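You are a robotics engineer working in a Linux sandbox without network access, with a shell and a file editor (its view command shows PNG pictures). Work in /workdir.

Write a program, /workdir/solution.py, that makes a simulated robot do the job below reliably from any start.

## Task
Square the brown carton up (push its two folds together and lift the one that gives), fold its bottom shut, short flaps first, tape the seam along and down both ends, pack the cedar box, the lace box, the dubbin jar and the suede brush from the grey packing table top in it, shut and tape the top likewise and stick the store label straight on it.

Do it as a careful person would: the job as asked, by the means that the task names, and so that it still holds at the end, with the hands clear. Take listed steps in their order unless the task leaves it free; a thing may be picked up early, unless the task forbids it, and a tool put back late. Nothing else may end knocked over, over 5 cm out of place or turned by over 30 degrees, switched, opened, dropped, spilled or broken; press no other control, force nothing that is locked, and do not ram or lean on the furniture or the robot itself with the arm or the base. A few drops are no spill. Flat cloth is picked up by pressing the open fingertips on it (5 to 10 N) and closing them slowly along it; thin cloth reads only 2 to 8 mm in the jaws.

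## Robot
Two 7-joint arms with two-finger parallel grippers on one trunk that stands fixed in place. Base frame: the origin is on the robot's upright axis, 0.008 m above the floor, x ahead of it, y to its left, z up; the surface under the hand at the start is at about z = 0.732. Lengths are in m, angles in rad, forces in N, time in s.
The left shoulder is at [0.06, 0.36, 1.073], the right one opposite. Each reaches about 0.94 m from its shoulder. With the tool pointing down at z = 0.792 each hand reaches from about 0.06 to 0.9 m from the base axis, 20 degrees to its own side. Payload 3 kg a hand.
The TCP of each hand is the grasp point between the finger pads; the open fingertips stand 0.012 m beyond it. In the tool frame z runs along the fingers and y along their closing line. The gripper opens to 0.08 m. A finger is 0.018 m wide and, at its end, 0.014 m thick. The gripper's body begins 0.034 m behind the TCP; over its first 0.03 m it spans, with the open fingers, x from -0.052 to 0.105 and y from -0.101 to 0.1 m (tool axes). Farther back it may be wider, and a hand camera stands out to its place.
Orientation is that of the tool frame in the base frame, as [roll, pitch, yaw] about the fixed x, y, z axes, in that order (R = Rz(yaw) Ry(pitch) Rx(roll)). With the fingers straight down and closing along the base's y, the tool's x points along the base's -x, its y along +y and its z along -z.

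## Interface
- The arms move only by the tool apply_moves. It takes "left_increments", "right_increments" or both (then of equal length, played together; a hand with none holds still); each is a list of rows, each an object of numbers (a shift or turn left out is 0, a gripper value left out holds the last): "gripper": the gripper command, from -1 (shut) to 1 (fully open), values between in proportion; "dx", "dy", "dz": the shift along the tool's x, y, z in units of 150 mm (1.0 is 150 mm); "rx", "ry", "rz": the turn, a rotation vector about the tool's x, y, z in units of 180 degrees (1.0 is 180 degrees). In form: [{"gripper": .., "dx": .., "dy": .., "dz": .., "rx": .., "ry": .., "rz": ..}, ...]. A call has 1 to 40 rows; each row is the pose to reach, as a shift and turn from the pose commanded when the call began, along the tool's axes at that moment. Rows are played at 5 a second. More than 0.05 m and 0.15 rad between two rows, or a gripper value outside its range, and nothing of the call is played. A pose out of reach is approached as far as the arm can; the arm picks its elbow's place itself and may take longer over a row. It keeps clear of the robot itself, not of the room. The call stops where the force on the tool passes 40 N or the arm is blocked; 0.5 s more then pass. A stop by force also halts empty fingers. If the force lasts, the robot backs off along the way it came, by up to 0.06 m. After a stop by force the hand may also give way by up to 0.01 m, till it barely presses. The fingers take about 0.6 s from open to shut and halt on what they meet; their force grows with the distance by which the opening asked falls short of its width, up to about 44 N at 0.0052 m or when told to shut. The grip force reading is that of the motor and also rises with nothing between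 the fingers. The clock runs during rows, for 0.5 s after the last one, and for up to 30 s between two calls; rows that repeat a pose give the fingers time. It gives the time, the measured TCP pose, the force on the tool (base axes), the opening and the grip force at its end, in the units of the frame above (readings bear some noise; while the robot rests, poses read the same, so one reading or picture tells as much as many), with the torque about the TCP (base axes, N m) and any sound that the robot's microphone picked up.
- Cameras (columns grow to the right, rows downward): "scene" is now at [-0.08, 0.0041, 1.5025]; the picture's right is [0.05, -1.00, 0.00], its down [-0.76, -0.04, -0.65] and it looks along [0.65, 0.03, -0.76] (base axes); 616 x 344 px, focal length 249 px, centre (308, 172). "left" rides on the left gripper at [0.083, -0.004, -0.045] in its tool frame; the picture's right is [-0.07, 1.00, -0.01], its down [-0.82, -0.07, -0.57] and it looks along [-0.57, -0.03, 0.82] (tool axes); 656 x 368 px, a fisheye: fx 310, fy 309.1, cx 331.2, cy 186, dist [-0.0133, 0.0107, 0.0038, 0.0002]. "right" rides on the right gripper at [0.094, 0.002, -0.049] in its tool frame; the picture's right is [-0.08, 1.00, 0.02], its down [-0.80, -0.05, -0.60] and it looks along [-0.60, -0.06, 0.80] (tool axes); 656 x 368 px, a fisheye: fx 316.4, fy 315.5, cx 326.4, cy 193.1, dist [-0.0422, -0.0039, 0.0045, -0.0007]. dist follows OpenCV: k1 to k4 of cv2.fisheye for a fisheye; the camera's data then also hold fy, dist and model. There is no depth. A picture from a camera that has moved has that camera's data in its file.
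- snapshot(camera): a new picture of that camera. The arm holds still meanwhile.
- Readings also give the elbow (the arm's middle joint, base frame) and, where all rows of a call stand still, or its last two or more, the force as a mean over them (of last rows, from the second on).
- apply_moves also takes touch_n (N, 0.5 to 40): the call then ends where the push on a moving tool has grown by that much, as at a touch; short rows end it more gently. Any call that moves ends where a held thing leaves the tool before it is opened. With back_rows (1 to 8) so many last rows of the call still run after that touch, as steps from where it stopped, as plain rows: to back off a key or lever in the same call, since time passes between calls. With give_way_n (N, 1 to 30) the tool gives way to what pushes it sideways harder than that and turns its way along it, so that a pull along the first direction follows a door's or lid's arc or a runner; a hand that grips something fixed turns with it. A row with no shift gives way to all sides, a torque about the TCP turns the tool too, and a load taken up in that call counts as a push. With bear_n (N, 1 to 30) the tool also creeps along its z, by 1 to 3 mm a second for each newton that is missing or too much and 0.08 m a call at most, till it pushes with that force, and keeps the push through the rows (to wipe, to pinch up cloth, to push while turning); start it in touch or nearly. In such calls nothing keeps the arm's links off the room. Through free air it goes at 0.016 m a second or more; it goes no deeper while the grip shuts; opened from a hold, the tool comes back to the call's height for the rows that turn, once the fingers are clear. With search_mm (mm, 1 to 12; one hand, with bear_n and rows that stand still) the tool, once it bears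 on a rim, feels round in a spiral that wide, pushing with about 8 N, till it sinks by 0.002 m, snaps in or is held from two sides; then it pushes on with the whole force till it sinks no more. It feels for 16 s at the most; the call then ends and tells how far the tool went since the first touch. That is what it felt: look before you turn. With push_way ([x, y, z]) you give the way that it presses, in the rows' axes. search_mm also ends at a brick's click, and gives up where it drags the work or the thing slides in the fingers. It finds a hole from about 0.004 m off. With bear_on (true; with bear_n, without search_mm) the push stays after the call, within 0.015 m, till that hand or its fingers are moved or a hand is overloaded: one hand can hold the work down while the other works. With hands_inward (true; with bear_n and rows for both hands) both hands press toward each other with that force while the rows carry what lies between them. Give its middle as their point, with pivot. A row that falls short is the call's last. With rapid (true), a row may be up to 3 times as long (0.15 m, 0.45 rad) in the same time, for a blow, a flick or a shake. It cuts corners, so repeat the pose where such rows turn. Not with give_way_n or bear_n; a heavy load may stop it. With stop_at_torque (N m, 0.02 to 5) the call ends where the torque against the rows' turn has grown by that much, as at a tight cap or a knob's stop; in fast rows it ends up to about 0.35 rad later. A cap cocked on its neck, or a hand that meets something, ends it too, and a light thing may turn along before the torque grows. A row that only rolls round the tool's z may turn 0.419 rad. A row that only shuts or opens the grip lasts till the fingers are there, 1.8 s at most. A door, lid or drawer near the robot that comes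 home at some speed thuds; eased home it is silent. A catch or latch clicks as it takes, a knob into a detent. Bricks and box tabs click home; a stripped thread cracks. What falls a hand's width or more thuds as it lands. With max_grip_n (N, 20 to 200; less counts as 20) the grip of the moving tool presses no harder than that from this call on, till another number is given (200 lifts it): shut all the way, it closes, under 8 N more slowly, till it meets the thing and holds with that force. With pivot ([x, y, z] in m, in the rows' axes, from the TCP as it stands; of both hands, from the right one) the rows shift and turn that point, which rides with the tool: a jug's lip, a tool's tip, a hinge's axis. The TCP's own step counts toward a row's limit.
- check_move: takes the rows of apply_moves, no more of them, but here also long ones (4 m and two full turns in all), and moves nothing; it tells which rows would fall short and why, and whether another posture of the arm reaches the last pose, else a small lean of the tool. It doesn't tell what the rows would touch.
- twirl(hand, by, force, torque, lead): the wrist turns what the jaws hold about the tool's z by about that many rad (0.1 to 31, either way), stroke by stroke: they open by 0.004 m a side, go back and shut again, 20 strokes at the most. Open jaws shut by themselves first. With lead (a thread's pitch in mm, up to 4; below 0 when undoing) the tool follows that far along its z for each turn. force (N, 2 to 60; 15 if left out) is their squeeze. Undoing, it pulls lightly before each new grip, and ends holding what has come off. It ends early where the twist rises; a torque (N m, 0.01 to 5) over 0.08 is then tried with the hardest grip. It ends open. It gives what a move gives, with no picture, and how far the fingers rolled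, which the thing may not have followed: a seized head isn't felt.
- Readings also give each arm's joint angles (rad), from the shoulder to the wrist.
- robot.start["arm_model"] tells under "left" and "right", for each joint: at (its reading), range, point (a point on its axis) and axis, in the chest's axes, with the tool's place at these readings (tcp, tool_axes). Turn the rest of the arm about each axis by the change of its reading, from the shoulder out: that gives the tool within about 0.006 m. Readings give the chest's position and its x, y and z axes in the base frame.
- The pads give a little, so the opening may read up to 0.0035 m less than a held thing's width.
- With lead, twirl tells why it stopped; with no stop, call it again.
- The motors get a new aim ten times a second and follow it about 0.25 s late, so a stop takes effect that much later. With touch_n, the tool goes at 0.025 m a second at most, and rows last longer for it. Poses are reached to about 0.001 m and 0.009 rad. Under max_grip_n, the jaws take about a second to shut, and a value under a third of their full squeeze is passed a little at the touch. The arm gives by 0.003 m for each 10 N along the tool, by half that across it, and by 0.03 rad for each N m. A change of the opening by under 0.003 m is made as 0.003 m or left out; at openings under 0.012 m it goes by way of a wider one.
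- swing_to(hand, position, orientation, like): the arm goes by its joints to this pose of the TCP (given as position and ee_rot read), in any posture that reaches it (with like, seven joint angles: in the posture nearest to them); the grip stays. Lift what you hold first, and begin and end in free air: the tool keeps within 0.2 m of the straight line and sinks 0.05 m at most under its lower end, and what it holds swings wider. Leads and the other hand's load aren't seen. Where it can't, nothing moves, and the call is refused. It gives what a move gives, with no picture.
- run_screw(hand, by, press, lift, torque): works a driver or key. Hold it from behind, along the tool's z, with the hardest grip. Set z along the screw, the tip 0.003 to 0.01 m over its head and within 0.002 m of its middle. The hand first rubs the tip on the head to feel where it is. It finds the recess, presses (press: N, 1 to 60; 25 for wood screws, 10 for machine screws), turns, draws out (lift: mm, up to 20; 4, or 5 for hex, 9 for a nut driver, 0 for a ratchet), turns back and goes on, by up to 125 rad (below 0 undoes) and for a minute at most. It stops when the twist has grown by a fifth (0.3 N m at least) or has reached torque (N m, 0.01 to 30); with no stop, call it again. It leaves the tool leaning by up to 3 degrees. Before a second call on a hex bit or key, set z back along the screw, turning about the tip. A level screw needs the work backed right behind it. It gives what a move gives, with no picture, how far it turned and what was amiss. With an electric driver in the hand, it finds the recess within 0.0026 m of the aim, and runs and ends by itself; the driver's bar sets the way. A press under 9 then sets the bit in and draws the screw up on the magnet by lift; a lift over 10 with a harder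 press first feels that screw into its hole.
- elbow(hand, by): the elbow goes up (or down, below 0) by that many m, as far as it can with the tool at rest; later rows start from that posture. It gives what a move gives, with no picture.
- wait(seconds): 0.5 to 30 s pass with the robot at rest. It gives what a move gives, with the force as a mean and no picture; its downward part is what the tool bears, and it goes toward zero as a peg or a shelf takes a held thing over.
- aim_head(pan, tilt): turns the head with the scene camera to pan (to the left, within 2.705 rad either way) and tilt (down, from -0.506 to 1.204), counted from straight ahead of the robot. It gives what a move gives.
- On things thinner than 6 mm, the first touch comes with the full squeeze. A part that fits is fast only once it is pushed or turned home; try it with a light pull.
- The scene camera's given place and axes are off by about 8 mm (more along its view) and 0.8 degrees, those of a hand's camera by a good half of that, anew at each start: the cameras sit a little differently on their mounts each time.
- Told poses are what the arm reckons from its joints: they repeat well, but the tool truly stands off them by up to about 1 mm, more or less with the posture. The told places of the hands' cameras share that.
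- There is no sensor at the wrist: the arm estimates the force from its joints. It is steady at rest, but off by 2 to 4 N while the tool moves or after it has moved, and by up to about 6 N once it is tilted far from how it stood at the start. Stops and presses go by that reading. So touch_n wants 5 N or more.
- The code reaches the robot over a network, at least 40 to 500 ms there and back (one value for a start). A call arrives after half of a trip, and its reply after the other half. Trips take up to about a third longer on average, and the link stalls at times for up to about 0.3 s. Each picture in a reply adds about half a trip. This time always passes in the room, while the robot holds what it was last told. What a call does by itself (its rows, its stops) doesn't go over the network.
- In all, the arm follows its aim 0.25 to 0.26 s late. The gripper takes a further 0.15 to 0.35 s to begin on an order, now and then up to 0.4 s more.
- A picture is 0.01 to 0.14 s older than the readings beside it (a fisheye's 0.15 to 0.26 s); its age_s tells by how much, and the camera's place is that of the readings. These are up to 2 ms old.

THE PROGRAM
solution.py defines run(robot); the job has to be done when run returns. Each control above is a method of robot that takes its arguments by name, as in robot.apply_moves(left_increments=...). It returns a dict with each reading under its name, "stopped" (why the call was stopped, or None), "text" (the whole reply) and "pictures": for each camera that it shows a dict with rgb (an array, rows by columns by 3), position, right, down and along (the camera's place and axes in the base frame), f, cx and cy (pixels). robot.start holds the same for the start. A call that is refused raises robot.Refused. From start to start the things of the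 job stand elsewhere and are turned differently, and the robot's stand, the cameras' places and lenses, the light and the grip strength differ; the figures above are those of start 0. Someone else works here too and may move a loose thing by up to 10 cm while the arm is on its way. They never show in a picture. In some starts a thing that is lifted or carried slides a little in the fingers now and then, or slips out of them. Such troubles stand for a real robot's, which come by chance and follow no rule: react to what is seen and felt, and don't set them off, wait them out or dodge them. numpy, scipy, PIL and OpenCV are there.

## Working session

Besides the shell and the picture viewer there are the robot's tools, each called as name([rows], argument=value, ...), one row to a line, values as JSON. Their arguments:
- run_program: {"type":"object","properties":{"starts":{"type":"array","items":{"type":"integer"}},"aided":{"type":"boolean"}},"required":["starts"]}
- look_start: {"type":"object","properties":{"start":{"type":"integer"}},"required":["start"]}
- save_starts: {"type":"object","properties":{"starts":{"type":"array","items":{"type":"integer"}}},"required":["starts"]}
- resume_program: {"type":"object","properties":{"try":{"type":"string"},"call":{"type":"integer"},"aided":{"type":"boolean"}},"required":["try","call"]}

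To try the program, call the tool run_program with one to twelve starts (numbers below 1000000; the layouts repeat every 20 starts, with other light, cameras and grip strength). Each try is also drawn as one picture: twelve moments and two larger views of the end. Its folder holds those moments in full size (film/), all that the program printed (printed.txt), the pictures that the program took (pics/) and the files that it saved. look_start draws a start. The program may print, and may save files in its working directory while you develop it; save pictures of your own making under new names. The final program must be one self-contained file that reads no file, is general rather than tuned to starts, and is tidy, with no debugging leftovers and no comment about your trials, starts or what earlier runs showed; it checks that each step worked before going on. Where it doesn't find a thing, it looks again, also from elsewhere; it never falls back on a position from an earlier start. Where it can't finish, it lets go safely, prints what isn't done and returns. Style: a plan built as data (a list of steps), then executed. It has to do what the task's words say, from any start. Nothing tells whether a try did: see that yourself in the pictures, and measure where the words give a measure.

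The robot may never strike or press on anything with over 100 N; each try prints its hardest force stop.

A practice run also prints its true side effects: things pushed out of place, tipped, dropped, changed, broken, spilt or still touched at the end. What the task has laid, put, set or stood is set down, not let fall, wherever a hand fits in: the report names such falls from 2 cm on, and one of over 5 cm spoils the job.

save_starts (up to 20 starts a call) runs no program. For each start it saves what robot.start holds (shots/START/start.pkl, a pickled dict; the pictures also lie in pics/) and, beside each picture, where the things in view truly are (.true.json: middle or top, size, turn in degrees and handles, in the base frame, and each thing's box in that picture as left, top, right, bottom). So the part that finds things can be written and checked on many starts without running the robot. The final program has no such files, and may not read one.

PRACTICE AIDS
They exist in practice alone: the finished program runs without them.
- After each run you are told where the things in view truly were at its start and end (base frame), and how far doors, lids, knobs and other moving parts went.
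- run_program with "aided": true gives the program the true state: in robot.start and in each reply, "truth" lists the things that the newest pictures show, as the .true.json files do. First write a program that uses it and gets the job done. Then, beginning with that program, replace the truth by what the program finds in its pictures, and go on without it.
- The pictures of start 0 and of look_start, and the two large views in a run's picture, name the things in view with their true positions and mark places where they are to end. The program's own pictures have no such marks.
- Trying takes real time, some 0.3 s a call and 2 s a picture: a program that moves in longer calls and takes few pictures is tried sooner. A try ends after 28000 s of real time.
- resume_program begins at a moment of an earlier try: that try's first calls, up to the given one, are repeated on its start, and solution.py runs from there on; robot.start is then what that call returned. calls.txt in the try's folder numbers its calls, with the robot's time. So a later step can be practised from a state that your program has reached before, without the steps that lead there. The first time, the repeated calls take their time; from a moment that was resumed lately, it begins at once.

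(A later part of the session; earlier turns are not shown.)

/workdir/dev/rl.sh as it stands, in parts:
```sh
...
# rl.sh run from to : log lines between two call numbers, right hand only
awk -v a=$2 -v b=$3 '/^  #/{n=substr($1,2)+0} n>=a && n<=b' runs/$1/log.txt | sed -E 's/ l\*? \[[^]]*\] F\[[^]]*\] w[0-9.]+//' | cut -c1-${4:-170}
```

```bash
cd /workdir && for s in 158 159 162 163 157 111 160 161 153 155; do echo "== $s"; grep -E '^(DROP|FALLEN|LIKE|REMEDY|HANG|FAIL|REAL)' runs/116_start$s/log.txt | cut -c1-190 | tail -n 22; done
```

```text
== 158
LIKE 0.314
FALLEN (array([ 0.513, -0.002,  0.761]), -11, array([-0., -0.,  1.])) [[0.513, -0.001, 0.761], -11.0, 0, 429]
REMEDY swing_gun (-1, 0)
HANG -13 toward camera; distance 0.144 grip 18.3
FAIL Slipped('the right hand is empty') [2431, 1948, 1909, 1893, 372, 357, 420]
LIKE 0.124
LIKE 0.195
FALLEN (array([0.579, 0.02 , 0.819]), -121, array([-0.7 , -0.71, -0.01])) [[0.587, 0.03, 0.819], -121.0, 90, 460]
REMEDY stroke ('right', array([ 0.069, -0.041, -0.   ]))
LIKE 0.107
LIKE 0.193
FALLEN (array([ 0.649, -0.02 ,  0.819]), -120, array([-0.7 , -0.71,  0.01])) [[0.655, -0.01, 0.819], -121.0, 90, 473]
REMEDY swing_gun (1, 0)
HANG 13 toward camera; distance 0.137 grip 18.0
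HANG -11 toward camera; distance 0.152 grip 17.9
LIKE -0.012
FALLEN None [[0.65, 0.003, 0.903], -9.0, 90, 482]
LIKE -0.006
FALLEN None [[0.65, 0.003, 0.903], -9.0, 90, 482]
LIKE -0.004
FALLEN None [[0.65, 0.003, 0.903], -9.0, 90, 482]
FAIL Trouble('the tape gun is nowhere to be seen') [2431, 1940, 1882]
== 159
FALLEN (array([ 0.476, -0.358,  0.76 ]), -10, array([ 0., -0.,  1.])) [[0.478, -0.357, 0.76], -13.0, 0, 370]
DROP 2 0.02
LIKE 0.203
LIKE 0.289
FALLEN (array([ 0.712, -0.011,  0.76 ]), -164, array([-0., -0.,  1.])) [[0.711, -0.012, 0.76], -164.0, 0, 416]
REMEDY stroke ('right', array([-0.019, -0.006,  0.   ]))
LIKE 0.197
LIKE 0.297
FALLEN (array([ 0.694, -0.018,  0.76 ]), -164, array([-0.,  0.,  1.])) [[0.693, -0.017, 0.76], -164.0, 0, 432]
REMEDY swing_gun (-1, -35)
FAIL Blocked('stopped in row 13 (right hand): the arm was blocked (forearm on something outside); the commanded pose is now the measured one') [2431, 1948, 1899, 1431, 372, 367]
LIKE 0.194
LIKE 0.292
FALLEN (array([ 0.693, -0.017,  0.76 ]), -163, array([-0., -0.,  1.])) [[0.693, -0.017, 0.76], -164.0, 0, 458]
REMEDY swing_gun (-1, -35)
FAIL Blocked('stopped in row 13 (right hand): the arm was blocked; the commanded pose is now the measured one') [2431, 1948, 1899, 1431, 372, 367]
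LIKE 0.197
LIKE 0.29
FALLEN (array([ 0.693, -0.016,  0.76 ]), -163, array([ 0., -0.,  1.])) [[0.693, -0.017, 0.76], -164.0, 0, 484]
REMEDY swing_gun (-1, -35)
HANG -6 toward camera; distance 0.151 grip 17.6
FAIL Slipped('the right hand is empty') [2431, 1948, 1909, 1893, 372, 357, 420]
== 162
LIKE 0.178
FALLEN (array([ 0.516, -0.439,  0.822]), 164, array([-0.42, -0.49, -0.77])) [[0.522, -0.439, 0.823], 162.0, 138, 321]
REMEDY stroke ('right', array([-0.029,  0.008,  0.   ]))
LIKE 0.084
LIKE 0.183
FALLEN (array([ 0.508, -0.438,  0.82 ]), 156, array([-0.42, -0.43, -0.8 ])) [[0.516, -0.439, 0.821], 155.0, 141, 335]
REMEDY stroke ('right', array([-0.018,  0.008,  0.   ]))
LIKE 0.044
LIKE 0.061
FALLEN (array([ 0.506, -0.437,  0.778]), 143, array([ 0.08,  0.15, -0.99])) [[0.511, -0.434, 0.773], 143.0, 177, 349]
REMEDY stroke ('right', array([-0.07 ,  0.166,  0.   ]))
LIKE 0.063
LIKE 0.099
FALLEN (array([ 0.437, -0.273,  0.777]), 143, array([ 0.05,  0.11, -0.99])) [[0.444, -0.273, 0.773], 143.0, 176, 363]
REMEDY swing_gun (1, 0)
HANG 14 toward camera; distance 0.139 grip 17.4
HANG -18 toward camera; distance 0.15 grip 17.3
LIKE 0.223
LIKE 0.284
FALLEN (array([ 0.413, -0.325,  0.776]), -23, array([-0., -0.,  1.])) [[0.414, -0.325, 0.775], -22.0, 0, 387]
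DROP 1 0.09
FAIL Blocked('stopped in row 3 (left hand): the force on the tool passed its limit at 40 N (the readings are from after the stop); the commanded pose is now the measured one') [2392, 2426, 4
== 163
FAIL Blocked('stopped in row 7 (right hand): the force on the tool passed its limit at 40 N (the readings are from after the stop); the commanded pose is now the measured one') [2392, 2417, 
== 157
HANG -7 toward camera; distance 0.152 grip 18.6
LIKE -0.005
FALLEN None [[0.559, -0.218, 0.908], 176.0, 90, 233]
LIKE -0.005
FALLEN None [[0.559, -0.218, 0.908], 176.0, 90, 233]
LIKE -0.005
FALLEN None [[0.559, -0.218, 0.908], 176.0, 90, 233]
FAIL Trouble('the tape gun is nowhere to be seen') [2431, 1940, 1882]
LIKE -0.006
FALLEN None [[0.559, -0.218, 0.908], 176.0, 90, 233]
LIKE -0.005
FALLEN None [[0.559, -0.218, 0.908], 176.0, 90, 233]
LIKE -0.005
FALLEN None [[0.559, -0.218, 0.908], 176.0, 90, 233]
FAIL Trouble('the tape gun is nowhere to be seen') [2431, 1940, 1882]
LIKE -0.005
FALLEN None [[0.559, -0.218, 0.908], 176.0, 90, 233]
LIKE -0.005
FALLEN None [[0.559, -0.218, 0.908], 176.0, 90, 233]
LIKE -0.005
FALLEN None [[0.559, -0.218, 0.908], 176.0, 90, 233]
FAIL Trouble('the tape gun is nowhere to be seen') [2431, 1940, 1882]
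== 111
REMEDY stroke ('right', array([-0.023, -0.044,  0.   ]))
LIKE 0.059
LIKE 0.138
FALLEN (array([0.824, 0.153, 0.795]), -82, array([ 0.37, -0.93,  0.01])) [[0.824, 0.163, 0.794], -83.0, 90, 368]
REMEDY stroke ('left', array([-0.046, -0.02 ,  0.   ]))
LIKE 0.214
LIKE 0.278
FALLEN (array([0.722, 0.167, 0.774]), -94, array([-0.01, -0.02,  1.  ])) [[0.725, 0.166, 0.773], -95.0, 0, 383]
REMEDY stroke ('right', array([ 0.011, -0.059,  0.   ]))
LIKE 0.208
LIKE 0.296
FALLEN (array([0.735, 0.117, 0.775]), -98, array([-0.01, -0.01,  1.  ])) [[0.736, 0.116, 0.773], -98.0, 0, 400]
REMEDY stroke ('right', array([ 0.008, -0.059,  0.   ]))
FAIL Trouble('the tape gun does not lie as it should') [2431, 1949]
LIKE 0.197
LIKE 0.288
FALLEN (array([0.744, 0.059, 0.774]), -98, array([-0.01, -0.01,  1.  ])) [[0.745, 0.058, 0.773], -98.0, 0, 429]
REMEDY stroke ('right', array([ 0.042, -0.102,  0.   ]))
LIKE 0.144
LIKE 0.278
FALLEN (array([ 0.786, -0.041,  0.774]), -98, array([-0.01, -0.01,  1.  ])) [[0.787, -0.041, 0.773], -98.0, 0, 442]
FAIL Trouble('the hands have no room at the fallen tape gun') [2431, 1946, 66]
== 160
REMEDY stroke ('right', array([-0.049,  0.008,  0.   ]))
LIKE 0.153
LIKE 0.02
FALLEN None [[0.769, -0.11, 0.761], 124.0, 0, 330]
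LIKE 0.179
LIKE 0.213
FALLEN (array([ 0.77 , -0.111,  0.761]), 126, array([-0.,  0.,  1.])) [[0.769, -0.11, 0.761], 124.0, 0, 339]
FAIL Trouble('the hands have no room at the fallen tape gun') [2431, 1946, 66]
LIKE 0.153
LIKE 0.019
FALLEN None [[0.769, -0.11, 0.761], 124.0, 0, 361]
LIKE 0.177
LIKE 0.217
FALLEN (array([ 0.771, -0.112,  0.761]), 125, array([-0., -0.,  1.])) [[0.769, -0.11, 0.761], 124.0, 0, 370]
FAIL Trouble('the hands have no room at the fallen tape gun') [2431, 1946, 66]
LIKE 0.154
LIKE 0.019
FALLEN None [[0.769, -0.11, 0.761], 124.0, 0, 392]
LIKE 0.177
LIKE 0.216
FALLEN (array([ 0.771, -0.111,  0.761]), 126, array([-0., -0.,  1.])) [[0.769, -0.11, 0.761], 124.0, 0, 401]
FAIL Trouble('the hands have no room at the fallen tape gun') [2431, 1946, 66]
== 161
FALLEN (array([0.774, 0.079, 0.761]), 143, array([ 0., -0.,  1.])) [[0.777, 0.081, 0.761], 143.0, 0, 255]
REMEDY stroke ('right', array([-0.006, -0.05 ,  0.   ]))
LIKE 0.063
LIKE 0.268
FALLEN (array([0.776, 0.035, 0.761]), 146, array([-0.,  0.,  1.])) [[0.777, 0.038, 0.761], 145.0, 0, 270]
REMEDY stroke ('right', array([-0.016, -0.047,  0.   ]))
LIKE 0.078
LIKE 0.255
FALLEN (array([ 0.766, -0.006,  0.761]), 147, array([ 0., -0.,  1.])) [[0.767, -0.003, 0.761], 145.0, 0, 286]
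REMEDY stroke ('right', array([-0.003, -0.05 ,  0.   ]))
LIKE 0.136
LIKE 0.238
FALLEN (array([ 0.764, -0.052,  0.762]), 146, array([ 0.02, -0.  ,  1.  ])) [[0.766, -0.053, 0.761], 145.0, 0, 299]
FAIL Trouble('the hands have no room at the fallen tape gun') [2431, 1946, 66]
LIKE 0.135
LIKE 0.237
FALLEN (array([ 0.764, -0.052,  0.762]), 147, array([0.03, 0.  , 1.  ])) [[0.766, -0.053, 0.761], 145.0, 0, 321]
FAIL Trouble('the hands have no room at the fallen tape gun') [2431, 1946, 66]
LIKE 0.123
LIKE 0.231
FALLEN (array([ 0.765, -0.053,  0.761]), 146, array([ 0.01, -0.  ,  1.  ])) [[0.766, -0.053, 0.761], 145.0, 0, 343]
FAIL Trouble('the hands have no room at the fallen tape gun') [2431, 1946, 66]
== 153
FALLEN (array([ 0.522, -0.212,  0.775]), 16, array([-0.03, -0.03,  1.  ])) [[0.523, -0.209, 0.774], 14.0, 0, 448]
DROP 2 0.72
LIKE 0.042
LIKE 0.294
FALLEN (array([0.734, 0.076, 0.773]), 129, array([ 0., -0.,  1.])) [[0.735, 0.077, 0.774], 128.0, 0, 495]
REMEDY stroke ('right', array([-0.005, -0.05 ,  0.   ]))
LIKE 0.07
LIKE 0.315
FALLEN (array([0.732, 0.027, 0.773]), 129, array([ 0., -0.,  1.])) [[0.732, 0.03, 0.774], 127.0, 0, 511]
REMEDY stroke ('right', array([-0.006, -0.06 ,  0.   ]))
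LIKE 0.145
LIKE 0.28
FALLEN (array([ 0.725, -0.03 ,  0.773]), 129, array([-0.,  0.,  1.])) [[0.726, -0.028, 0.774], 128.0, 0, 524]
FAIL Trouble('the hands have no room at the fallen tape gun') [2431, 1946, 66]
LIKE 0.149
LIKE 0.285
FALLEN (array([ 0.725, -0.03 ,  0.773]), 130, array([0., 0., 1.])) [[0.726, -0.028, 0.774], 128.0, 0, 546]
FAIL Trouble('the hands have no room at the fallen tape gun') [2431, 1946, 66]
LIKE 0.147
LIKE 0.285
FALLEN (array([ 0.725, -0.03 ,  0.773]), 129, array([0., 0., 1.])) [[0.726, -0.028, 0.774], 128.0, 0, 568]
FAIL Trouble('the hands have no room at the fallen tape gun') [2431, 1946, 66]
== 155
REMEDY swing_gun (1, 0)
HANG 51 toward camera; distance 0.06 grip 19.0
HANG 22 toward camera; distance 0.06 grip 19.3
FAIL Slipped('the right hand is empty') [2431, 1948, 1913, 1893, 372, 357, 420]
LIKE 0.029
LIKE 0.014
FALLEN None [[0.308, -0.321, 0.77], -12.0, 0, 263]
LIKE 0.113
LIKE 0.01
FALLEN None [[0.308, -0.321, 0.77], -12.0, 0, 273]
LIKE 0.004
FALLEN None [[0.308, -0.321, 0.77], -12.0, 0, 273]
FAIL Trouble('the tape gun is nowhere to be seen') [2431, 1940, 1882]
LIKE 0.029
LIKE 0.025
FALLEN None [[0.308, -0.321, 0.77], -12.0, 0, 300]
LIKE 0.112
LIKE 0.02
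FALLEN None [[0.308, -0.321, 0.77], -12.0, 0, 310]
LIKE 0.019
FALLEN None [[0.308, -0.321, 0.77], -12.0, 0, 310]
FAIL Trouble('the tape gun is nowhere to be seen') [2431, 1940, 1882]
```

```bash
cd /workdir && grep -n -A45 '^DROP' runs/116_start157/log.txt | cut -c1-170 | head -90
```

```text
168:DROP 3 0.32
169-  #186 t352 L2426 l [0.437 0.097 0.932] F[-2  1 18] w34.1 r* [0.629 0.104 1.143] F[-1  1  1] w31.7  heard: rip
170-  #187 t354 L2426 l [0.437 0.097 0.932] F[-3  1 18] w34.1 r* [0.629 0.104 1.143] F[0 1 1] w31.7 
171-  #188 t356 L2428 l [0.437 0.097 0.932] F[-2  2 17] w34.1 r* [0.63  0.069 1.147] F[ 0  3 -1] w31.0 
172-  #189 t357 L2428 l* [0.43  0.098 0.965] F[-3  0  0] w34.8 r [0.63  0.069 1.147] F[ 0  3 -1] w31.0 
173-  #190 t358 L2428 l* [0.429 0.099 1.09 ] F[-3  0  1] w34.8 r [0.63  0.069 1.147] F[0 2 0] w31.0 
174-  #191 t364 L2428 l [0.43  0.099 1.089] F[-2  0  2] w34.8 r* [ 0.38 -0.47  1.15] F[ 0  2 -2] w79.9  heard: snap, thud, thud
175-  #192 t365 L2428 l [0.43  0.099 1.089] F[-2  0  1] w34.8 r [ 0.38  -0.469  1.15 ] F[0 0 0] w79.9 
176-  #193 t368 L2428 l* [0.38  0.469 1.149] F[-1  0  2] w79.9 r [ 0.38 -0.47  1.15] F[ 0  0 -1] w79.9 
177-  #194 t369 L2428 l [0.381 0.47  1.15 ] F[-1 -1  2] w79.9 r [ 0.38 -0.47  1.15] F[ 0  1 -1] w79.9 
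178-  #195 t372 L2431 l* [0.499 0.332 1.07 ] F[-2 -2  1] w79.9 r* [ 0.498 -0.128  1.07 ] F[ 0  0 -2] w79.9 
179-CARTON on flaps [0.499 0.107] 3.6 88.1 [91 90 90 90] agr 0.65 0.80 | true [0.498 0.108 0.866] yaw 4.0 tilt 90 bbf=90 bw=93 fbf=90 lbf=90 lw=87 rbf=90 rw=87
180-  #199 t377 L1868 l* [0.38 0.47 1.15] F[-1 -1  2] w79.9 r* [ 0.38  -0.47   1.151] F[ 0  0 -1] w79.9 
181-FIND leaflet [ 0.703  0.135 11.073] [1.14 0.67] [-91. -19.]
182-FIND label [   0.606   -0.399 -140.939] [3.29 0.99] [-3. -2.]
183-LIKE -0.001
184-FALLEN None [[0.64, -0.043, 0.8], -124.0, 90, 198]
185-  #203 t384 L1868 l* [0.58 0.37 1.15] F[-4  1  1] w79.9 r* [ 0.58  -0.369  1.15 ] F[ 0 -1 -1] w79.9 
186-FIND leaflet [ 0.702  0.135 10.826] [1.65 0.59] [-92. -19.]
187-FIND label [   0.608   -0.398 -140.605] [3.28 1.  ] [-1. -1.]
188-LIKE 0.079
189-  #207 t391 L1874 l [0.58 0.37 1.15] F[-2  0  2] w79.9 r* [ 0.611 -0.259  1.13 ] F[ 0 -1 -2] w79.9 
190-  #210 t396 L1875 l [0.58 0.37 1.15] F[-1  0  1] w79.9 r* [ 0.61  -0.029  1.12 ] F[1 0 0] w79.9 
191-LIKE 0.221
192-FALLEN (array([ 0.636, -0.047,  0.799]), -123, array([ 0.13, -0.99,  0.01])) [[0.64, -0.043, 0.8], -124.0, 90, 211]
193-REMEDY stroke ('right', array([-0.044, -0.133,  0.   ]))
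194-  #212 t411 L1628 l [0.58 0.37 1.15] F[-2  0  0] w79.9 r* [ 0.615 -0.078  0.89 ] F[0 0 0] w0.0 
195-  #213 t414 L1629 l [0.58 0.37 1.15] F[-2  0  0] w79.9 r* [ 0.615 -0.077  0.861] F[ 0 -1  0] w0.0 
196-  #214 t420 L1630 l [0.58 0.37 1.15] F[-3  0  0] w79.9 r* [ 0.572 -0.211  0.824] F[1 0 0] w0.0 
197-  #215 t422 L1632 l [0.58 0.37 1.15] F[-2  0  1] w79.9 r* [ 0.572 -0.211  0.994] F[ 0  0 -2] w0.0 
198-  #216 t425 L1868 l* [0.38 0.47 1.15] F[-2  2  0] w79.9 r* [ 0.38  -0.469  1.15 ] F[2 0 0] w79.9 
199-FIND leaflet [ 0.702  0.136 10.803] [1.19 0.7 ] [-92. -18.]
200-FIND label [   0.606   -0.399 -140.919] [3.29 1.  ] [-3. -2.]
201-LIKE 0.12
202-  #220 t433 L1874 l [0.38 0.47 1.15] F[-3  1  0] w79.9 r* [ 0.578 -0.333  1.158] F[ 0 -1  0] w79.9 
203-  #223 t437 L1875 l [0.38 0.47 1.15] F[-2  1  0] w79.9 r* [ 0.578 -0.103  1.147] F[ 1 -1 -1] w79.9 
204-LIKE 0.23
205-FALLEN (array([ 0.6  , -0.124,  0.826]), -124, array([-0.68, -0.73,  0.01])) [[0.607, -0.117, 0.827], -125.0, 90, 224]
206-REMEDY swing_gun (1, 0)
207-  #225 t453 L1899 l [0.38 0.47 1.15] F[-3  0  0] w79.9 r* [ 0.648 -0.051  0.985] F[ 1  0 -1] w55.0 
208-  #226 t455 L1900 l [0.38 0.47 1.15] F[-3  0  0] w79.9 r* [ 0.648 -0.051  0.935] F[1 0 0] w55.0 
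209-  #227 t458 L1901 l [0.38 0.47 1.15] F[-3  0  0] w79.9 r* [ 0.648 -0.051  0.935] F[1 0 0] w34.3 
210-  #228 t463 L1906 l [0.38 0.47 1.15] F[-3  0  0] w79.9 r* [ 0.592 -0.134  1.189] F[ 1  1 -5] w34.1 
211-GUN in hand [0.03  0.    0.134] tilt 90
212-HANG 13 toward camera; distance 0.137 grip 18.8
213-  #231 t470 L1909 l [0.38 0.47 1.15] F[-4  0  2] w79.9 r* [ 0.542 -0.219  1.059] F[ 2 -2 -4] w34.1 
```

View /workdir/runs/116_start157/film.png

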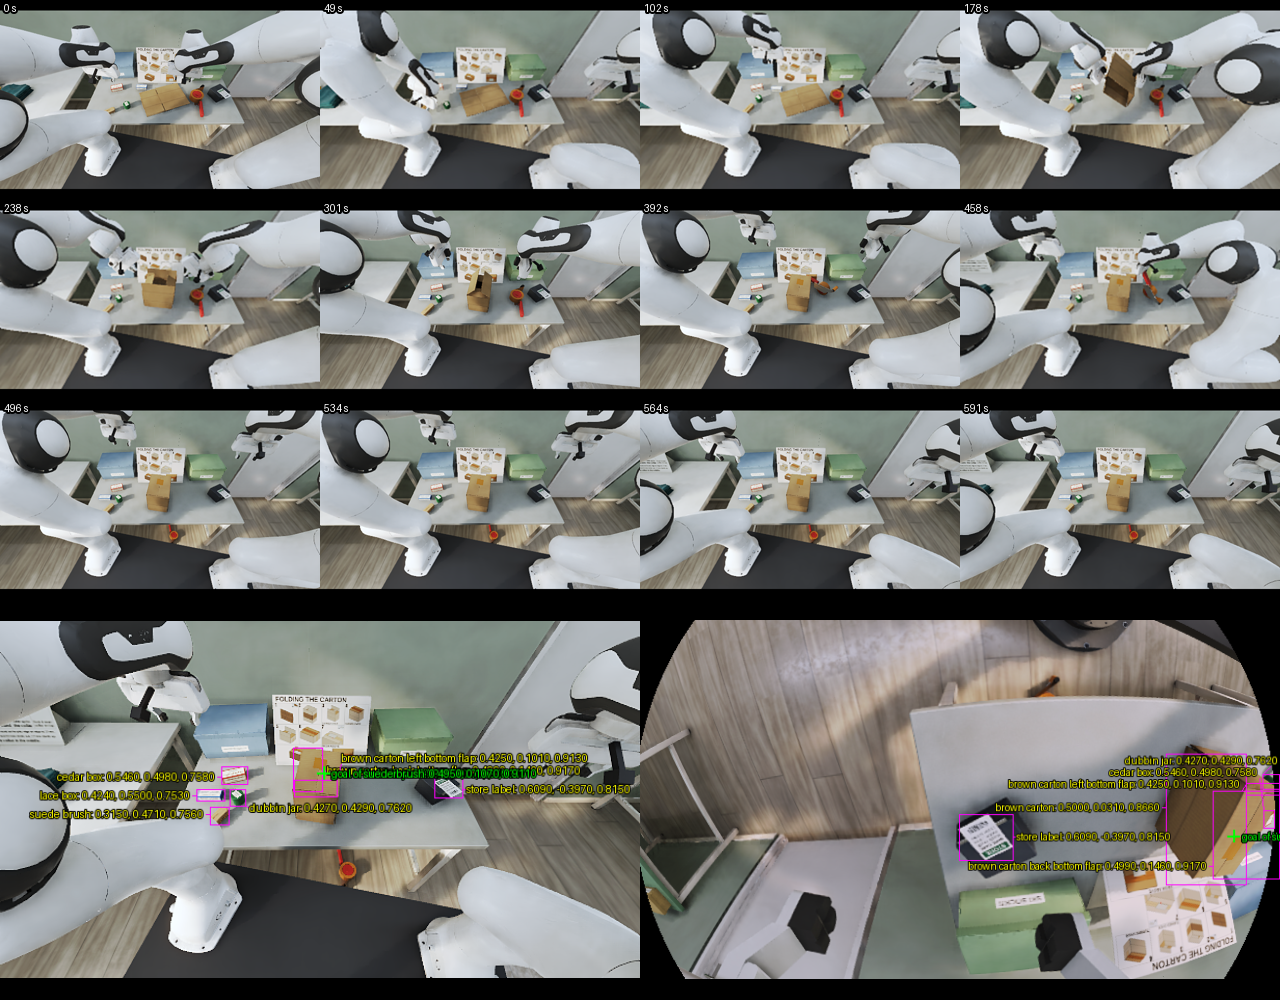

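```bash
cd /workdir && sed -n 213,226p runs/116_start157/log.txt | cut -c1-170; echo; grep -n -A22 'REMEDY swing_gun (1, 0)' runs/116_start158/log.txt | tail -n 22 | cut -c1-170; echo; grep -n 'def at_handle_end' -A14 src/30_poses.py; grep -n 'def hang' -A14 dev/ov.py
```

```text
  #231 t470 L1909 l [0.38 0.47 1.15] F[-4  0  2] w79.9 r* [ 0.542 -0.219  1.059] F[ 2 -2 -4] w34.1 
GUN in hand [0.06 0.   0.14] tilt 90
HANG -7 toward camera; distance 0.152 grip 18.6
  #234 t473 L1911 l [0.38 0.47 1.15] F[-4 -1  2] w79.9 r* [ 0.542 -0.22   1.044] F[ 1 -1 -4] w34.1 stopped in row 8 (right hand): the force on the tool changed by as much
  #235 t480 L1913 l [0.38 0.47 1.15] F[-4  0  3] w79.9 r* [ 0.409 -0.232  0.8  ] F[-4  1  3] w34.1 
  #236 t482 L1915 l [0.38 0.47 1.15] F[-4 -1  2] w79.9 r* [ 0.409 -0.232  0.791] F[-4  1  1] w34.1 stopped in row 5 (right hand): the force on the tool changed by as much
  #237 t484 L1916 l [0.38 0.47 1.15] F[-4  0  2] w79.9 r* [ 0.409 -0.232  0.791] F[0 1 0] w55.0  heard: thud, thud
  #238 t486 L1917 l [0.38 0.47 1.15] F[-4 -2  1] w79.9 r* [ 0.408 -0.23   1.03 ] F[ 1  1 -1] w55.0 
  #239 t488 L1868 l* [0.38 0.47 1.15] F[-3  0  1] w79.9 r* [ 0.379 -0.471  1.15 ] F[ 0  0 -2] w79.9 
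FIND leaflet [ 0.703  0.135 11.04 ] [1.25 0.72] [-91. -19.]
FIND label [   0.606   -0.399 -141.173] [3.3  0.99] [-3. -2.]
LIKE -0.005
FALLEN None [[0.559, -0.218, 0.908], 176.0, 90, 233]
  #243 t495 L1868 l* [0.58  0.369 1.151] F[-3 -2  0] w79.9 r* [ 0.58 -0.37  1.15] F[ 0 -1 -2] w79.9 

439-  #474 t1027 L1899 l [0.38 0.47 1.15] F[-2  0 -2] w79.9 r* [0.691 0.051 0.98 ] F[0 1 0] w54.8 
440-  #475 t1030 L1900 l [0.38 0.47 1.15] F[-2  0 -2] w79.9 r* [0.69  0.052 0.93 ] F[0 0 2] w54.8 
441-  #476 t1032 L1901 l [0.38 0.47 1.15] F[-2  0 -2] w79.9 r* [0.69  0.052 0.931] F[0 0 2] w34.0 
442-  #477 t1038 L1906 l [0.38 0.47 1.15] F[ 0  0 -2] w79.9 r* [ 0.641 -0.034  1.181] F[ 0  2 -4] w34.0 
443-GUN in hand [0.031 0.001 0.134] tilt 90
444-HANG 13 toward camera; distance 0.137 grip 18.0
445-  #480 t1045 L1909 l [0.38 0.47 1.15] F[-1 -1 -2] w79.9 r* [0.62  0.006 1.052] F[-1  0 -3] w34.0 
446-GUN in hand [0.048 0.001 0.144] tilt 90
447-HANG -11 toward camera; distance 0.152 grip 17.9
448-  #483 t1048 L1911 l [0.38 0.47 1.15] F[-1 -2 -3] w79.9 r* [0.621 0.006 1.035] F[ 0  1 -1] w34.0 stopped in row 8 (right hand): the force on the tool changed by as mu
449-  #484 t1055 L1913 l [0.38 0.47 1.15] F[ 0  1 -1] w79.9 r* [0.486 0.026 0.791] F[-8 -2  0] w34.3 
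450-  #485 t1057 L1915 l [0.38 0.47 1.15] F[-1  1  0] w79.9 r* [0.491 0.026 0.775] F[-1  0  3] w34.0 stopped in row 7 (right hand): the force on the tool changed by as mu
451-  #486 t1059 L1916 l [0.38 0.47 1.15] F[0 1 0] w79.9 r* [0.491 0.026 0.775] F[0 1 0] w55.1  heard: thud
452-  #487 t1062 L1917 l [0.38 0.47 1.15] F[-2 -2 -1] w79.9 r* [0.49  0.027 1.019] F[0 0 0] w55.1 
453-  #488 t1066 L1868 l* [0.38 0.47 1.15] F[-1  0 -2] w79.9 r* [ 0.379 -0.469  1.151] F[-1  1  0] w79.9 
454-FIND leaflet none
455-FIND label [   0.723   -0.206 -132.28 ] [3.14 0.99] [-2. -4.]
456-LIKE -0.012
457-FALLEN None [[0.65, 0.003, 0.903], -9.0, 90, 482]
458-  #492 t1073 L1868 l* [0.579 0.369 1.15 ] F[-1  0 -1] w79.9 r* [ 0.579 -0.369  1.152] F[0 2 0] w79.9 
459-FIND leaflet none
460-FIND label [   0.725   -0.204 -133.74 ] [3.24 1.  ] [-0. -2.]

141:def at_handle_end(place, side, lean, e=0.0, up=0.0):
142-    """The right hand on the end of the fallen gun's handle, with its camera toward the nose (side 1) or away."""
143-    return Pose(place(e, 0, up), leaning(place.e, lean, side * place.e), 0.055)
144-
145-
146-def taping(face, e, up, pitch, seat=GUN_SEAT):
147-    """The gun over the seam, nose down by that pitch, with the roller's axle at (e, up)."""
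148-    axes = rot(face.s, pitch) @ np.column_stack([face.e, Z, -face.s])
149-    return holding_gun(face(e, 0, up) - axes @ GUN_ROLLER, axes, seat)
150-
151-
152-def clamping(place, angle, below, squeeze, lift):
153-    """Both hands against the long walls, that far below the taped face, with the carton turned over by that angle."""
154-    half = (RIM_ON_FLAPS + BOARD) / 2
155-    turn, tilt = rot(place.s, angle), 13 * (1 - angle / 90)
84:def hang(bench):
85-    bench.look('right', 'scene'); g = TRUE.get('red tape gun'); p = bench.arms.pose('right')
86-    if g and g['call'] > Dev.calls - 2: d = g['centre'] - p.p; log('HANG', round(np.degrees(np.arctan2(d @ unit(p.R[:, 0] * [1, 1, 0]), -d[2]))), 'toward camera; distance', np.linalg.norm(d).round(3), 'grip', bench.arms.readings['right_grasp_force'])
```

```bash
cd /workdir && for s in 158 159 162 163 152 157 154 111 160 161 153 155; do echo "== $s"; grep -E '^(DROP|FALLEN|REMEDY|HANG|FAIL|REAL)' runs/116_start$s/log.txt | sed -E 's/array//g; s/ +/ /g; s/^FALLEN .*\) \[\[/  at [[/; s/toward camera; distance//' | cut -c1-80 | tr '\n' ';' | cut -c1-2300; echo; done
```

```text
== 158
FAIL Blocked('stopped in row 1 (left hand): the force on the tool passed its lim;DROP 0 0.69;  at [[0.615, 0.02, 0.781], 179.0, 90, 202];REMEDY stroke ('right', ([-0.003, -0.08 , -0. ]));  at [[0.606, -0.048, 0.759], -175.0, 175, 215];REMEDY stroke ('right', ([0.022, 0.045, 0. ]));  at [[0.636, -0.013, 0.759], -177.0, 176, 228];REMEDY stroke ('right', ([-0.059, 0.054, 0. ]));  at [[0.585, 0.039, 0.759], -177.0, 176, 241];REMEDY swing_gun (1, 0);HANG 12  0.144 grip 17.8;HANG -15  0.153 grip 17.2;FAIL Blocked('stopped in row 25 (right hand): the force on the tool passed its l;  at [[0.573, 0.034, 0.761], -8.0, 0, 280];REMEDY stroke ('right', ([-0.007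, -0.019, 0. ]));  at [[0.565, 0.018, 0.761], -9.0, 0, 294];REMEDY swing_gun (-1, -20);HANG -16  0.147 grip 18.2;HANG -16  0.153 grip 18.1;  at [[0.626, 0.024, 0.761], -8.0, 0, 318];DROP 1 0.62;  at [[0.712, 0.089, 0.761], -177.0, 0, 365];REMEDY stroke ('right', ([-0.067, -0.022, 0. ]));  at [[0.647, 0.068, 0.761], -177.0, 0, 378];REMEDY swing_gun (-1, -35);HANG -9  0.151 grip 18.5;HANG -9  0.155 grip 18.2;FAIL Slipped('the right hand is empty') [2431, 1948, 1913, 1893, 372, 357, 420];  at [[0.519, 0.027, 0.761], -11.0, 0, 416];REMEDY stroke ('right', ([-0.006, -0.029, 0. ]));  at [[0.513, -0.001, 0.761], -11.0, 0, 429];REMEDY swing_gun (-1, 0);HANG -13  0.144 grip 18.3;FAIL Slipped('the right hand is empty') [2431, 1948, 1909, 1893, 372, 357, 420];  at [[0.587, 0.03, 0.819], -121.0, 90, 460];REMEDY stroke ('right', ([ 0.069, -0.041, -0. ]));  at [[0.655, -0.01, 0.819], -121.0, 90, 473];REMEDY swing_gun (1, 0);HANG 13  0.137 grip 18.0;HANG -11  0.152 grip 17.9;FALLEN None [[0.65, 0.003, 0.903], -9.0, 90, 482];FALLEN None [[0.65, 0.003, 0.903], -9.0, 90, 482];FALLEN None [[0.65, 0.003, 0.903], -9.0, 90, 482];FAIL Trouble('the tape gun is nowhere to be seen') [2431, 1940, 1882];

== 159
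DROP 3 0.22;  at [[0.786, -0.115, 0.76], -49.0, 0, 202];REMEDY swing_gun (-1, -20);HANG -15  0.148 grip 17.4;HANG -15  0.153 grip 17.2;  at [[0.482, -0.356, 0.76], -13.0, 0, 227];DROP 0 0.96;  at [[0.708, -0.191, 0.76], 178.0, 0, 271];REMEDY swing_gun (-1, -35);HANG -17  0.149 grip 22.1;HANG -13  0.154 grip 22.2;  at [[0.475, -0.354, 0.76], -13.0, 0, 297];DROP 1 0.87;  at [[0.616, -0.048, 0.76], -155.0, 0, 343];REMEDY swing_gun (-1, 0);HANG -13  0.145 grip 18.2;HANG -16  0.151 grip 17.8;  at [[0.478, -0.357, 0.76], -13.0, 0, 370];DROP 2 0.02;  at [[0.711, -0.012, 0.76], -164.0, 0, 416];REMEDY stroke ('right', ([-0.019, -0.006, 0. ]));  at [[0.693, -0.017, 0.76], -164.0, 0, 432];REMEDY swing_gun (-1, -35);FAIL Blocked('stopped in row 13 (right hand): the arm was blocked (forearm on so;  at [[0.693, -0.017, 0.76], -164.0, 0, 458];REMEDY swing_gun (-1, -35);FAIL Blocked('stopped in row 13 (right hand): the arm was blocked; the commanded;  at [[0.693, -0.017, 0.76], -164.0, 0, 484];REMEDY swing_gun (-1, -35);HANG -6  0.151 grip 17.6;FAIL Slipped('the right hand is empty') [2431, 1948, 1909, 1893, 372, 357, 420];

== 162
DROP 3 0.06;  at [[0.639, -0.086, 0.773], -111.0, 175, 208];REMEDY stroke ('right', ([-0.11 , -0.086, 0. ]));  at [[0.534, -0.169, 0.773], -112.0, 176, 222];REMEDY swing_gun (1, 0);FAIL Slipped('the right hand is empty') [2431, 1948, 1906, 1893, 372, 357, 420];  at [[0.405, -0.165, 0.775], -38.0, 0, 250];REMEDY swing_gun (-1, 0);HANG -15  0.146 grip 17.3;HANG -24  0.149 grip 17.7;  at [[0.416, -0.327, 0.775], -22.0, 0, 274];DROP 0 0.0;  at [[0.522, -0.439, 0.823], 162.0, 138, 321];REMEDY stroke ('right', ([-0.029, 0.008, 0. ]));  at [[0.516, -0.439, 0.821], 155.0, 141, 335];REMEDY stroke ('right', ([-0.018, 0.008, 0. ]));  at [[0.511, -0.434, 0.773], 143.0, 177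, 349];REMEDY stroke ('right', ([-0.07 , 0.166, 0. ]));  at [[0.444, -0.273, 0.773], 143.0, 176, 363];REMEDY swing_gun (1, 0);HANG 14  0.139 grip 17.4;HANG -18  0.15 grip 17.3;  at [[0.414, -0.325, 0.775], -22.0, 0, 387];DROP 1 0.09;FAIL Blocked('stopped in row 3 (left hand): the force on the tool passed its lim;

== 163
FAIL Blocked('stopped in row 7 (right hand): the force on the tool passed its li;

== 152
DROP 2 0.14;FALLEN None [[0.781, -0.235, 0.771], 31.0, 0, 117];  at [[0.81, 0.011, 0.771], -130.0, 0, 155];REMEDY stroke ('right', ([-0.106, -0.248, 0. ]));  at [[0.709, -0.231, 0.771], -131.0, 0, 170];REMEDY swing_gun (1, 0);HANG 15  0.145 grip 17.9;HANG -17  0.152 grip 17.7;  at [[0.809, -0.26, 0.769], 31.0, 176, 193];REMEDY swing_gun (-1, 0);HANG -12  0.148 grip 17.4;HANG -18  0.151 grip 18.0;  at [[0.803, -0.254, 0.769], 30.0, 176, 217];REMEDY stroke ('right', ([-0.085, 0.147, 0. ]));  at [[0.705, -0.096, 0.769], 29.0, 176, 231];REMEDY swing_gun (1, 0);HANG 12  0.142 grip 18.0;HANG -22  0.151 grip 17.6;  at [[0.787, -0.23, 0.771], 31.0, 0, 257];DROP 3 0.74;  at [[0.764, -0.11, 0.771], -118.0, 0, 304];REMEDY stroke ('right', ([-0.048, -0.088, 0. ]));  at [[0.717, -0.197, 0.771], -118.0, 0, 317];REMEDY swing_gun (1, 0);HANG 14  0.146 grip 16.7;HANG -18  0.151 grip 18.0;  at [[0.811, -0.259, 0.771], 31.0, 179, 341];REMEDY stroke ('right', ([-0.044, 0.164, 0. ]));FALLEN None [[0.811, -0.259, 0.771], 31.0, 179, 341];FALLEN None [[0.811, -0.259, 0.771], 31.0, 179, 341];  at [[0.771, -0.097, 0.769], 34.0, 176, 362];REMEDY swing_gun (1, 0);HANG 11  0.147 grip 16.4;HANG -17  0.153 grip 16.5;  at [[0.79, -0.229, 0.771], 32.0, 0, 388];DROP 0 0.82;  at [[0.647, -0.422, 0.769], 147.0, 176, 441];REMEDY swing_gun (1, 0);HANG 14  0.143 grip 17.4;HANG -18  0.152 grip 17.6;  at [[0.79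, -0.23, 0.771], 31.0, 0, 464];DROP 1 0.52;  at [[0.914, -0.024, 0.771], 164.0, 0, 510];REMEDY stroke ('right', ([-0.013, -0.048, 0. ]));FAIL Blocked('stopped in row 13 (right hand): the arm was blocked (forearm on so;  at [[0.914, -0.024, 0.771], 164.0, 0, 536];REMEDY stroke ('right', ([-0.171, -0.103, 0. ]));FAIL Blocked('stopped in row 4 (right hand): the arm was blocked (forearm on som;  at [[0.914, -0.024, 0.771], 164.0, 0, 562];REMEDY stroke ('right', ([-0.012, -0.048, 0. ]));  at [[0.91, -0.063, 0.771], 169.0, 0, 578];REMEDY stroke ('right', ([-0.159, -0.061, 0. ]));  at [[0.765, -0.119, 0.771], 169.0, 0, 591];REMEDY stroke ('right', ([-0.02 , 0.003, 0. ]));  at [[0.746, -0.116, 0.771], 169.0, 0, 604];REMEDY swing_gun (-1, -35);HANG -14  0.152 grip 17.8;HANG -13  0.153 grip 17.4;  at [[0.784, -0.233, 0.771], 31.0, 0, 628];

== 157
DROP 3 0.32;FALLEN None [[0.64, -0.043, 0.8], -124.0, 90, 198];  at [[0.64, -0.043, 0.8], -124.0, 90, 211];REMEDY stroke ('right', ([-0.044, -0.133, 0. ]));  at [[0.607, -0.117, 0.827], -125.0, 90, 224];REMEDY swing_gun (1, 0);HANG 13  0.137 grip 18.8;HANG -7  0.152 grip 18.6;FALLEN None [[0.559, -0.218, 0.908], 176.0, 90, 233];FALLEN None [[0.559, -0.218, 0.908], 176.0, 90, 233];FALLEN None [[0.559, -0.218, 0.908], 176.0, 90, 233];FAIL Trouble('the tape gun is nowhere to be seen') [2431, 1940, 1882];FALLEN None [[0.559, -0.218, 0.908], 176.0, 90, 233];FALLEN None [[0.559, -0.218, 0.908], 176.0, 90, 233];FALLEN None [[0.559, -0.218, 0.908], 176.0, 90, 233];FAIL Trouble('the tape gun is nowhere to be seen') [2431, 1940, 1882];FALLEN None [[0.559, -0.218, 0.908], 176.0, 90, 233];FALLEN None [[0.559, -0.218, 0.908], 176.0, 90, 233];FALLEN None [[0.559, -0.218, 0.908], 176.0, 90, 233];FAIL Trouble('the tape gun is nowhere to be seen') [2431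, 1940, 1882];

== 154
REAL SLIP;  at [[0.548, -0.371, 0.766], -41.0, 0, 209];DROP 0 0.54;  at [[0.603, -0.418, 0.79], 173.0, 90, 255];REMEDY stroke ('right', ([-0.099, 0.01 , 0. ]));  at [[0.554, -0.412, 0.814], 173.0, 90, 269];REMEDY stroke ('right', ([0.008, 0.08 , 0. ]));  at [[0.559, -0.313, 0.766], -156.0, 0, 283];REMEDY swing_gun (-1, 0);HANG -15  0.144 grip 18.3;HANG -17  0.151 grip 18.0;  at [[0.552, -0.373, 0.766], -44.0, 0, 309];DROP 1 0.3;  at [[0.597, -0.286, 0.764], 142.0, 176, 356];REMEDY stroke ('right', ([-0.057, 0.019, 0. ]));  at [[0.572, -0.285, 0.764], 143.0, 176, 370];REMEDY swing_gun (1, 0);HANG 14  0.142 grip 17.7;HANG -18  0.152 grip 17.2;  at [[0.554, -0.376, 0.766], -44.0, 0, 394];DROP 2 0.08;  at [[0.751, -0.195, 0.764], -135.0, 176, 440];REMEDY stroke ('right', ([-0.058, -0.016, 0. ]));FAIL Blocked('stopped in row 4 (right hand): the force on the tool passed its li;  at [[0.757, -0.195, 0.764], -134.0, 176, 466];REMEDY stroke ('right', ([-0.07 , -0.002, 0. ]));  at [[0.691, -0.196, 0.766], -134.0, 180, 480];REMEDY swing_gun (1, 0);HANG 13  0.143 grip 18.1;HANG -18  0.153 grip 17.5;  at [[0.556, -0.376, 0.766], -45.0, 0, 504];

== 111
DROP 2 0.79;FALLEN None [[0.551, -0.207, 0.773], -17.0, 0, 152];  at [[0.766, 0.121, 0.794], -129.0, 90, 189];REMEDY stroke ('right', ([ 0.063, -0.049, -0. ]));  at [[0.794, 0.111, 0.794], -121.0, 90, 204];REMEDY stroke ('right', ([-0.025, -0.043, 0. ]));  at [[0.802, 0.13, 0.794], -116.0, 90, 218];REMEDY stroke ('right', ([-0.022, -0.045, 0. ]));  at [[0.803, 0.13, 0.794], -116.0, 90, 234];REMEDY stroke ('right', ([-0.021, -0.045, 0. ]));  at [[0.804, 0.13, 0.794], -113.0, 90, 250];REMEDY stroke ('right', ([-0.019, -0.046, 0. ]));  at [[0.807, 0.125, 0.794], -111.0, 90, 266];REMEDY stroke ('right', ([-0.018, -0.047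, 0. ]));  at [[0.813, 0.137, 0.794], -100.0, 90, 281];REMEDY stroke ('right', ([-0.009, -0.049, 0. ]));FAIL Trouble('the tape gun does not lie as it should') [2431, 1949];  at [[0.814, 0.142, 0.794], -92.0, 90, 308];REMEDY stroke ('right', ([-0.003, -0.05 , 0. ]));  at [[0.814, 0.142, 0.794], -92.0, 90, 308];REMEDY stroke ('right', ([-0.023, -0.045, 0. ]));  at [[0.822, 0.157, 0.794], -92.0, 90, 335];REMEDY stroke ('right', ([-0.001, -0.05 , 0. ]));FALLEN None [[0.822, 0.157, 0.794], -92.0, 90, 335];  at [[0.823, 0.16, 0.794], -88.0, 90, 355];REMEDY stroke ('right', ([-0.023, -0.044, 0. ]));  at [[0.824, 0.163, 0.794], -83.0, 90, 368];REMEDY stroke ('left', ([-0.046, -0.02 , 0. ]));  at [[0.725, 0.166, 0.773], -95.0, 0, 383];REMEDY stroke ('right', ([ 0.011, -0.059, 0. ]));  at [[0.736, 0.116, 0.773], -98.0, 0, 400];REMEDY stroke ('right', ([ 0.008, -0.059, 0. ]));FAIL Trouble('the tape gun does not lie as it should') [2431, 1949];  at [[0.745, 0.058, 0.773], -98.0, 0, 429];REMEDY stroke ('right', ([ 0.042, -0.102, 0. ]));  at [[0.787, -0.041, 0.773], -98.0, 0, 442];FAIL Trouble('the hands have no room at the fallen tape gun') [2431, 1946, 66];

== 160
FAIL Slipped('the left hand is empty') [2392, 1672, 1661, 1620, 372, 357, 420];FAIL Slipped('the left hand is empty') [2392, 1672, 1661, 1621, 1602, 372, 357, ;REAL SLIP;  at [[0.741, -0.163, 0.781], 159.0, 90, 257];REMEDY stroke ('right', ([-0.143, 0.046, 0. ]));FALLEN None [[0.741, -0.163, 0.781], 159.0, 90, 257];  at [[0.767, -0.172, 0.781], 160.0, 90, 275];REMEDY stroke ('right', ([-0.2 , 0.064, 0. ]));FALLEN None [[0.767, -0.172, 0.781], 160.0, 90, 275];  at [[0.781, -0.176, 0.781], 161.0, 90, 293];REMEDY stroke ('right', ([ 0.017, 0.078, -0. ]));FALLEN None [[0.817, -0.118, 0.761], 124.0, 0, 306];  at [[0.817, -0.118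, 0.761], 124.0, 0, 316];REMEDY stroke ('right', ([-0.049, 0.008, 0. ]));FALLEN None [[0.769, -0.11, 0.761], 124.0, 0, 330];  at [[0.769, -0.11, 0.761], 124.0, 0, 339];FAIL Trouble('the hands have no room at the fallen tape gun') [2431, 1946, 66];FALLEN None [[0.769, -0.11, 0.761], 124.0, 0, 361];  at [[0.769, -0.11, 0.761], 124.0, 0, 370];FAIL Trouble('the hands have no room at the fallen tape gun') [2431, 1946, 66];FALLEN None [[0.769, -0.11, 0.761], 124.0, 0, 392];  at [[0.769, -0.11, 0.761], 124.0, 0, 401];FAIL Trouble('the hands have no room at the fallen tape gun') [2431, 1946, 66];

== 161
DROP 2 0.12;  at [[0.828, -0.003, 0.761], -155.0, 0, 152];REMEDY stroke ('right', ([-0.118, -0.054, 0. ]));  at [[0.711, -0.055, 0.761], -156.0, 0, 166];REMEDY swing_gun (-1, -35);HANG -14  0.148 grip 20.8;HANG -11  0.154 grip 21.2;  at [[0.683, -0.182, 0.761], -4.0, 0, 192];DROP 3 0.79;  at [[0.765, 0.128, 0.761], 144.0, 0, 239];REMEDY stroke ('right', ([ 0.009, -0.049, 0. ]));  at [[0.777, 0.081, 0.761], 143.0, 0, 255];REMEDY stroke ('right', ([-0.006, -0.05 , 0. ]));  at [[0.777, 0.038, 0.761], 145.0, 0, 270];REMEDY stroke ('right', ([-0.016, -0.047, 0. ]));  at [[0.767, -0.003, 0.761], 145.0, 0, 286];REMEDY stroke ('right', ([-0.003, -0.05 , 0. ]));  at [[0.766, -0.053, 0.761], 145.0, 0, 299];FAIL Trouble('the hands have no room at the fallen tape gun') [2431, 1946, 66];  at [[0.766, -0.053, 0.761], 145.0, 0, 321];FAIL Trouble('the hands have no room at the fallen tape gun') [2431, 1946, 66];  at [[0.766, -0.053, 0.761], 145.0, 0, 343];FAIL Trouble('the hands have no room at the fallen tape gun') [2431, 1946, 66];

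== 153
DROP 3 0.67;  at [[0.705, -0.093, 0.772], -131.0, 175, 192];REMEDY stroke ('right', ([-0.04 , -0.045, 0. ]));  at [[0.671, -0.135, 0.772], -130.0, 176, 206];REMEDY swing_gun (1, 0);HANG 15  0.142 grip 18.3;HANG -18  0.152 grip 17.5;  at [[0.523, -0.21, 0.774], 15.0, 0, 230];DROP 0 0.41;  at [[0.587, -0.065, 0.774], -131.0, 0, 286];REMEDY stroke ('right', ([-0.019, -0.119, 0. ]));  at [[0.569, -0.182, 0.774], -131.0, 0, 299];REMEDY swing_gun (1, 0);HANG 16  0.145 grip 18.5;HANG -22  0.151 grip 18.4;  at [[0.534, -0.244, 0.772], 14.0, 176, 323];REMEDY swing_gun (1, 0);HANG 14  0.149 grip 18.8;HANG -19  0.151 grip 18.6;  at [[0.524, -0.21, 0.774], 14.0, 0, 349];DROP 1 0.2;  at [[0.632, -0.218, 0.772], -178.0, 176, 396];REMEDY stroke ('right', ([-0.05 , -0.002, 0. ]));  at [[0.59, -0.234, 0.772], -179.0, 176, 410];REMEDY stroke ('right', ([-0.032, 0.105, 0. ]));  at [[0.564, -0.131, 0.772], -179.0, 176, 424];REMEDY swing_gun (1, 0);HANG 14  0.143 grip 19.6;HANG -17  0.152 grip 18.4;  at [[0.523, -0.209, 0.774], 14.0, 0, 448];DROP 2 0.72;  at [[0.735, 0.077, 0.774], 128.0, 0, 495];REMEDY stroke ('right', ([-0.005, -0.05 , 0. ]));  at [[0.732, 0.03, 0.774], 127.0, 0, 511];REMEDY stroke ('right', ([-0.006, -0.06 , 0. ]));  at [[0.726, -0.028, 0.774], 128.0, 0, 524];FAIL Trouble('the hands have no room at the fallen tape gun') [2431, 1946, 66];  at [[0.726, -0.028, 0.774], 128.0, 0, 546];FAIL Trouble('the hands have no room at the fallen tape gun') [2431, 1946, 66];  at [[0.726, -0.028, 0.774], 128.0, 0, 568];FAIL Trouble('the hands have no room at the fallen tape gun') [2431, 1946, 66];

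== 155
DROP 3 0.45;  at [[0.494, -0.24, 0.768], -144.0, 176, 196];REMEDY swing_gun (1, 0);HANG 10  0.15 grip 17.9;HANG -15  0.152 grip 17.1;FALLEN None [[0.534, -0.264, 0.77], 5.0, 0, 219];  at [[0.534, -0.264, 0.77], 5.0, 0, 228];REMEDY swing_gun (1, 0);HANG 51  0.06 grip 19.0;HANG 22  0.06 grip 19.3;FAIL Slipped('the right hand is empty') [2431, 1948, 1913, 1893, 372, 357, 420];FALLEN None [[0.308, -0.321, 0.77], -12.0, 0, 263];FALLEN None [[0.308, -0.321, 0.77], -12.0, 0, 273];FALLEN None [[0.308, -0.321, 0.77], -12.0, 0, 273];FAIL Trouble('the tape gun is nowhere to be seen') [2431, 1940, 1882];FALLEN None [[0.308, -0.321, 0.77], -12.0, 0, 300];FALLEN None [[0.308, -0.321, 0.77], -12.0, 0, 310];FALLEN None [[0.308, -0.321, 0.77], -12.0, 0, 310];FAIL Trouble('the tape gun is nowhere to be seen') [2431, 1940, 1882];
```

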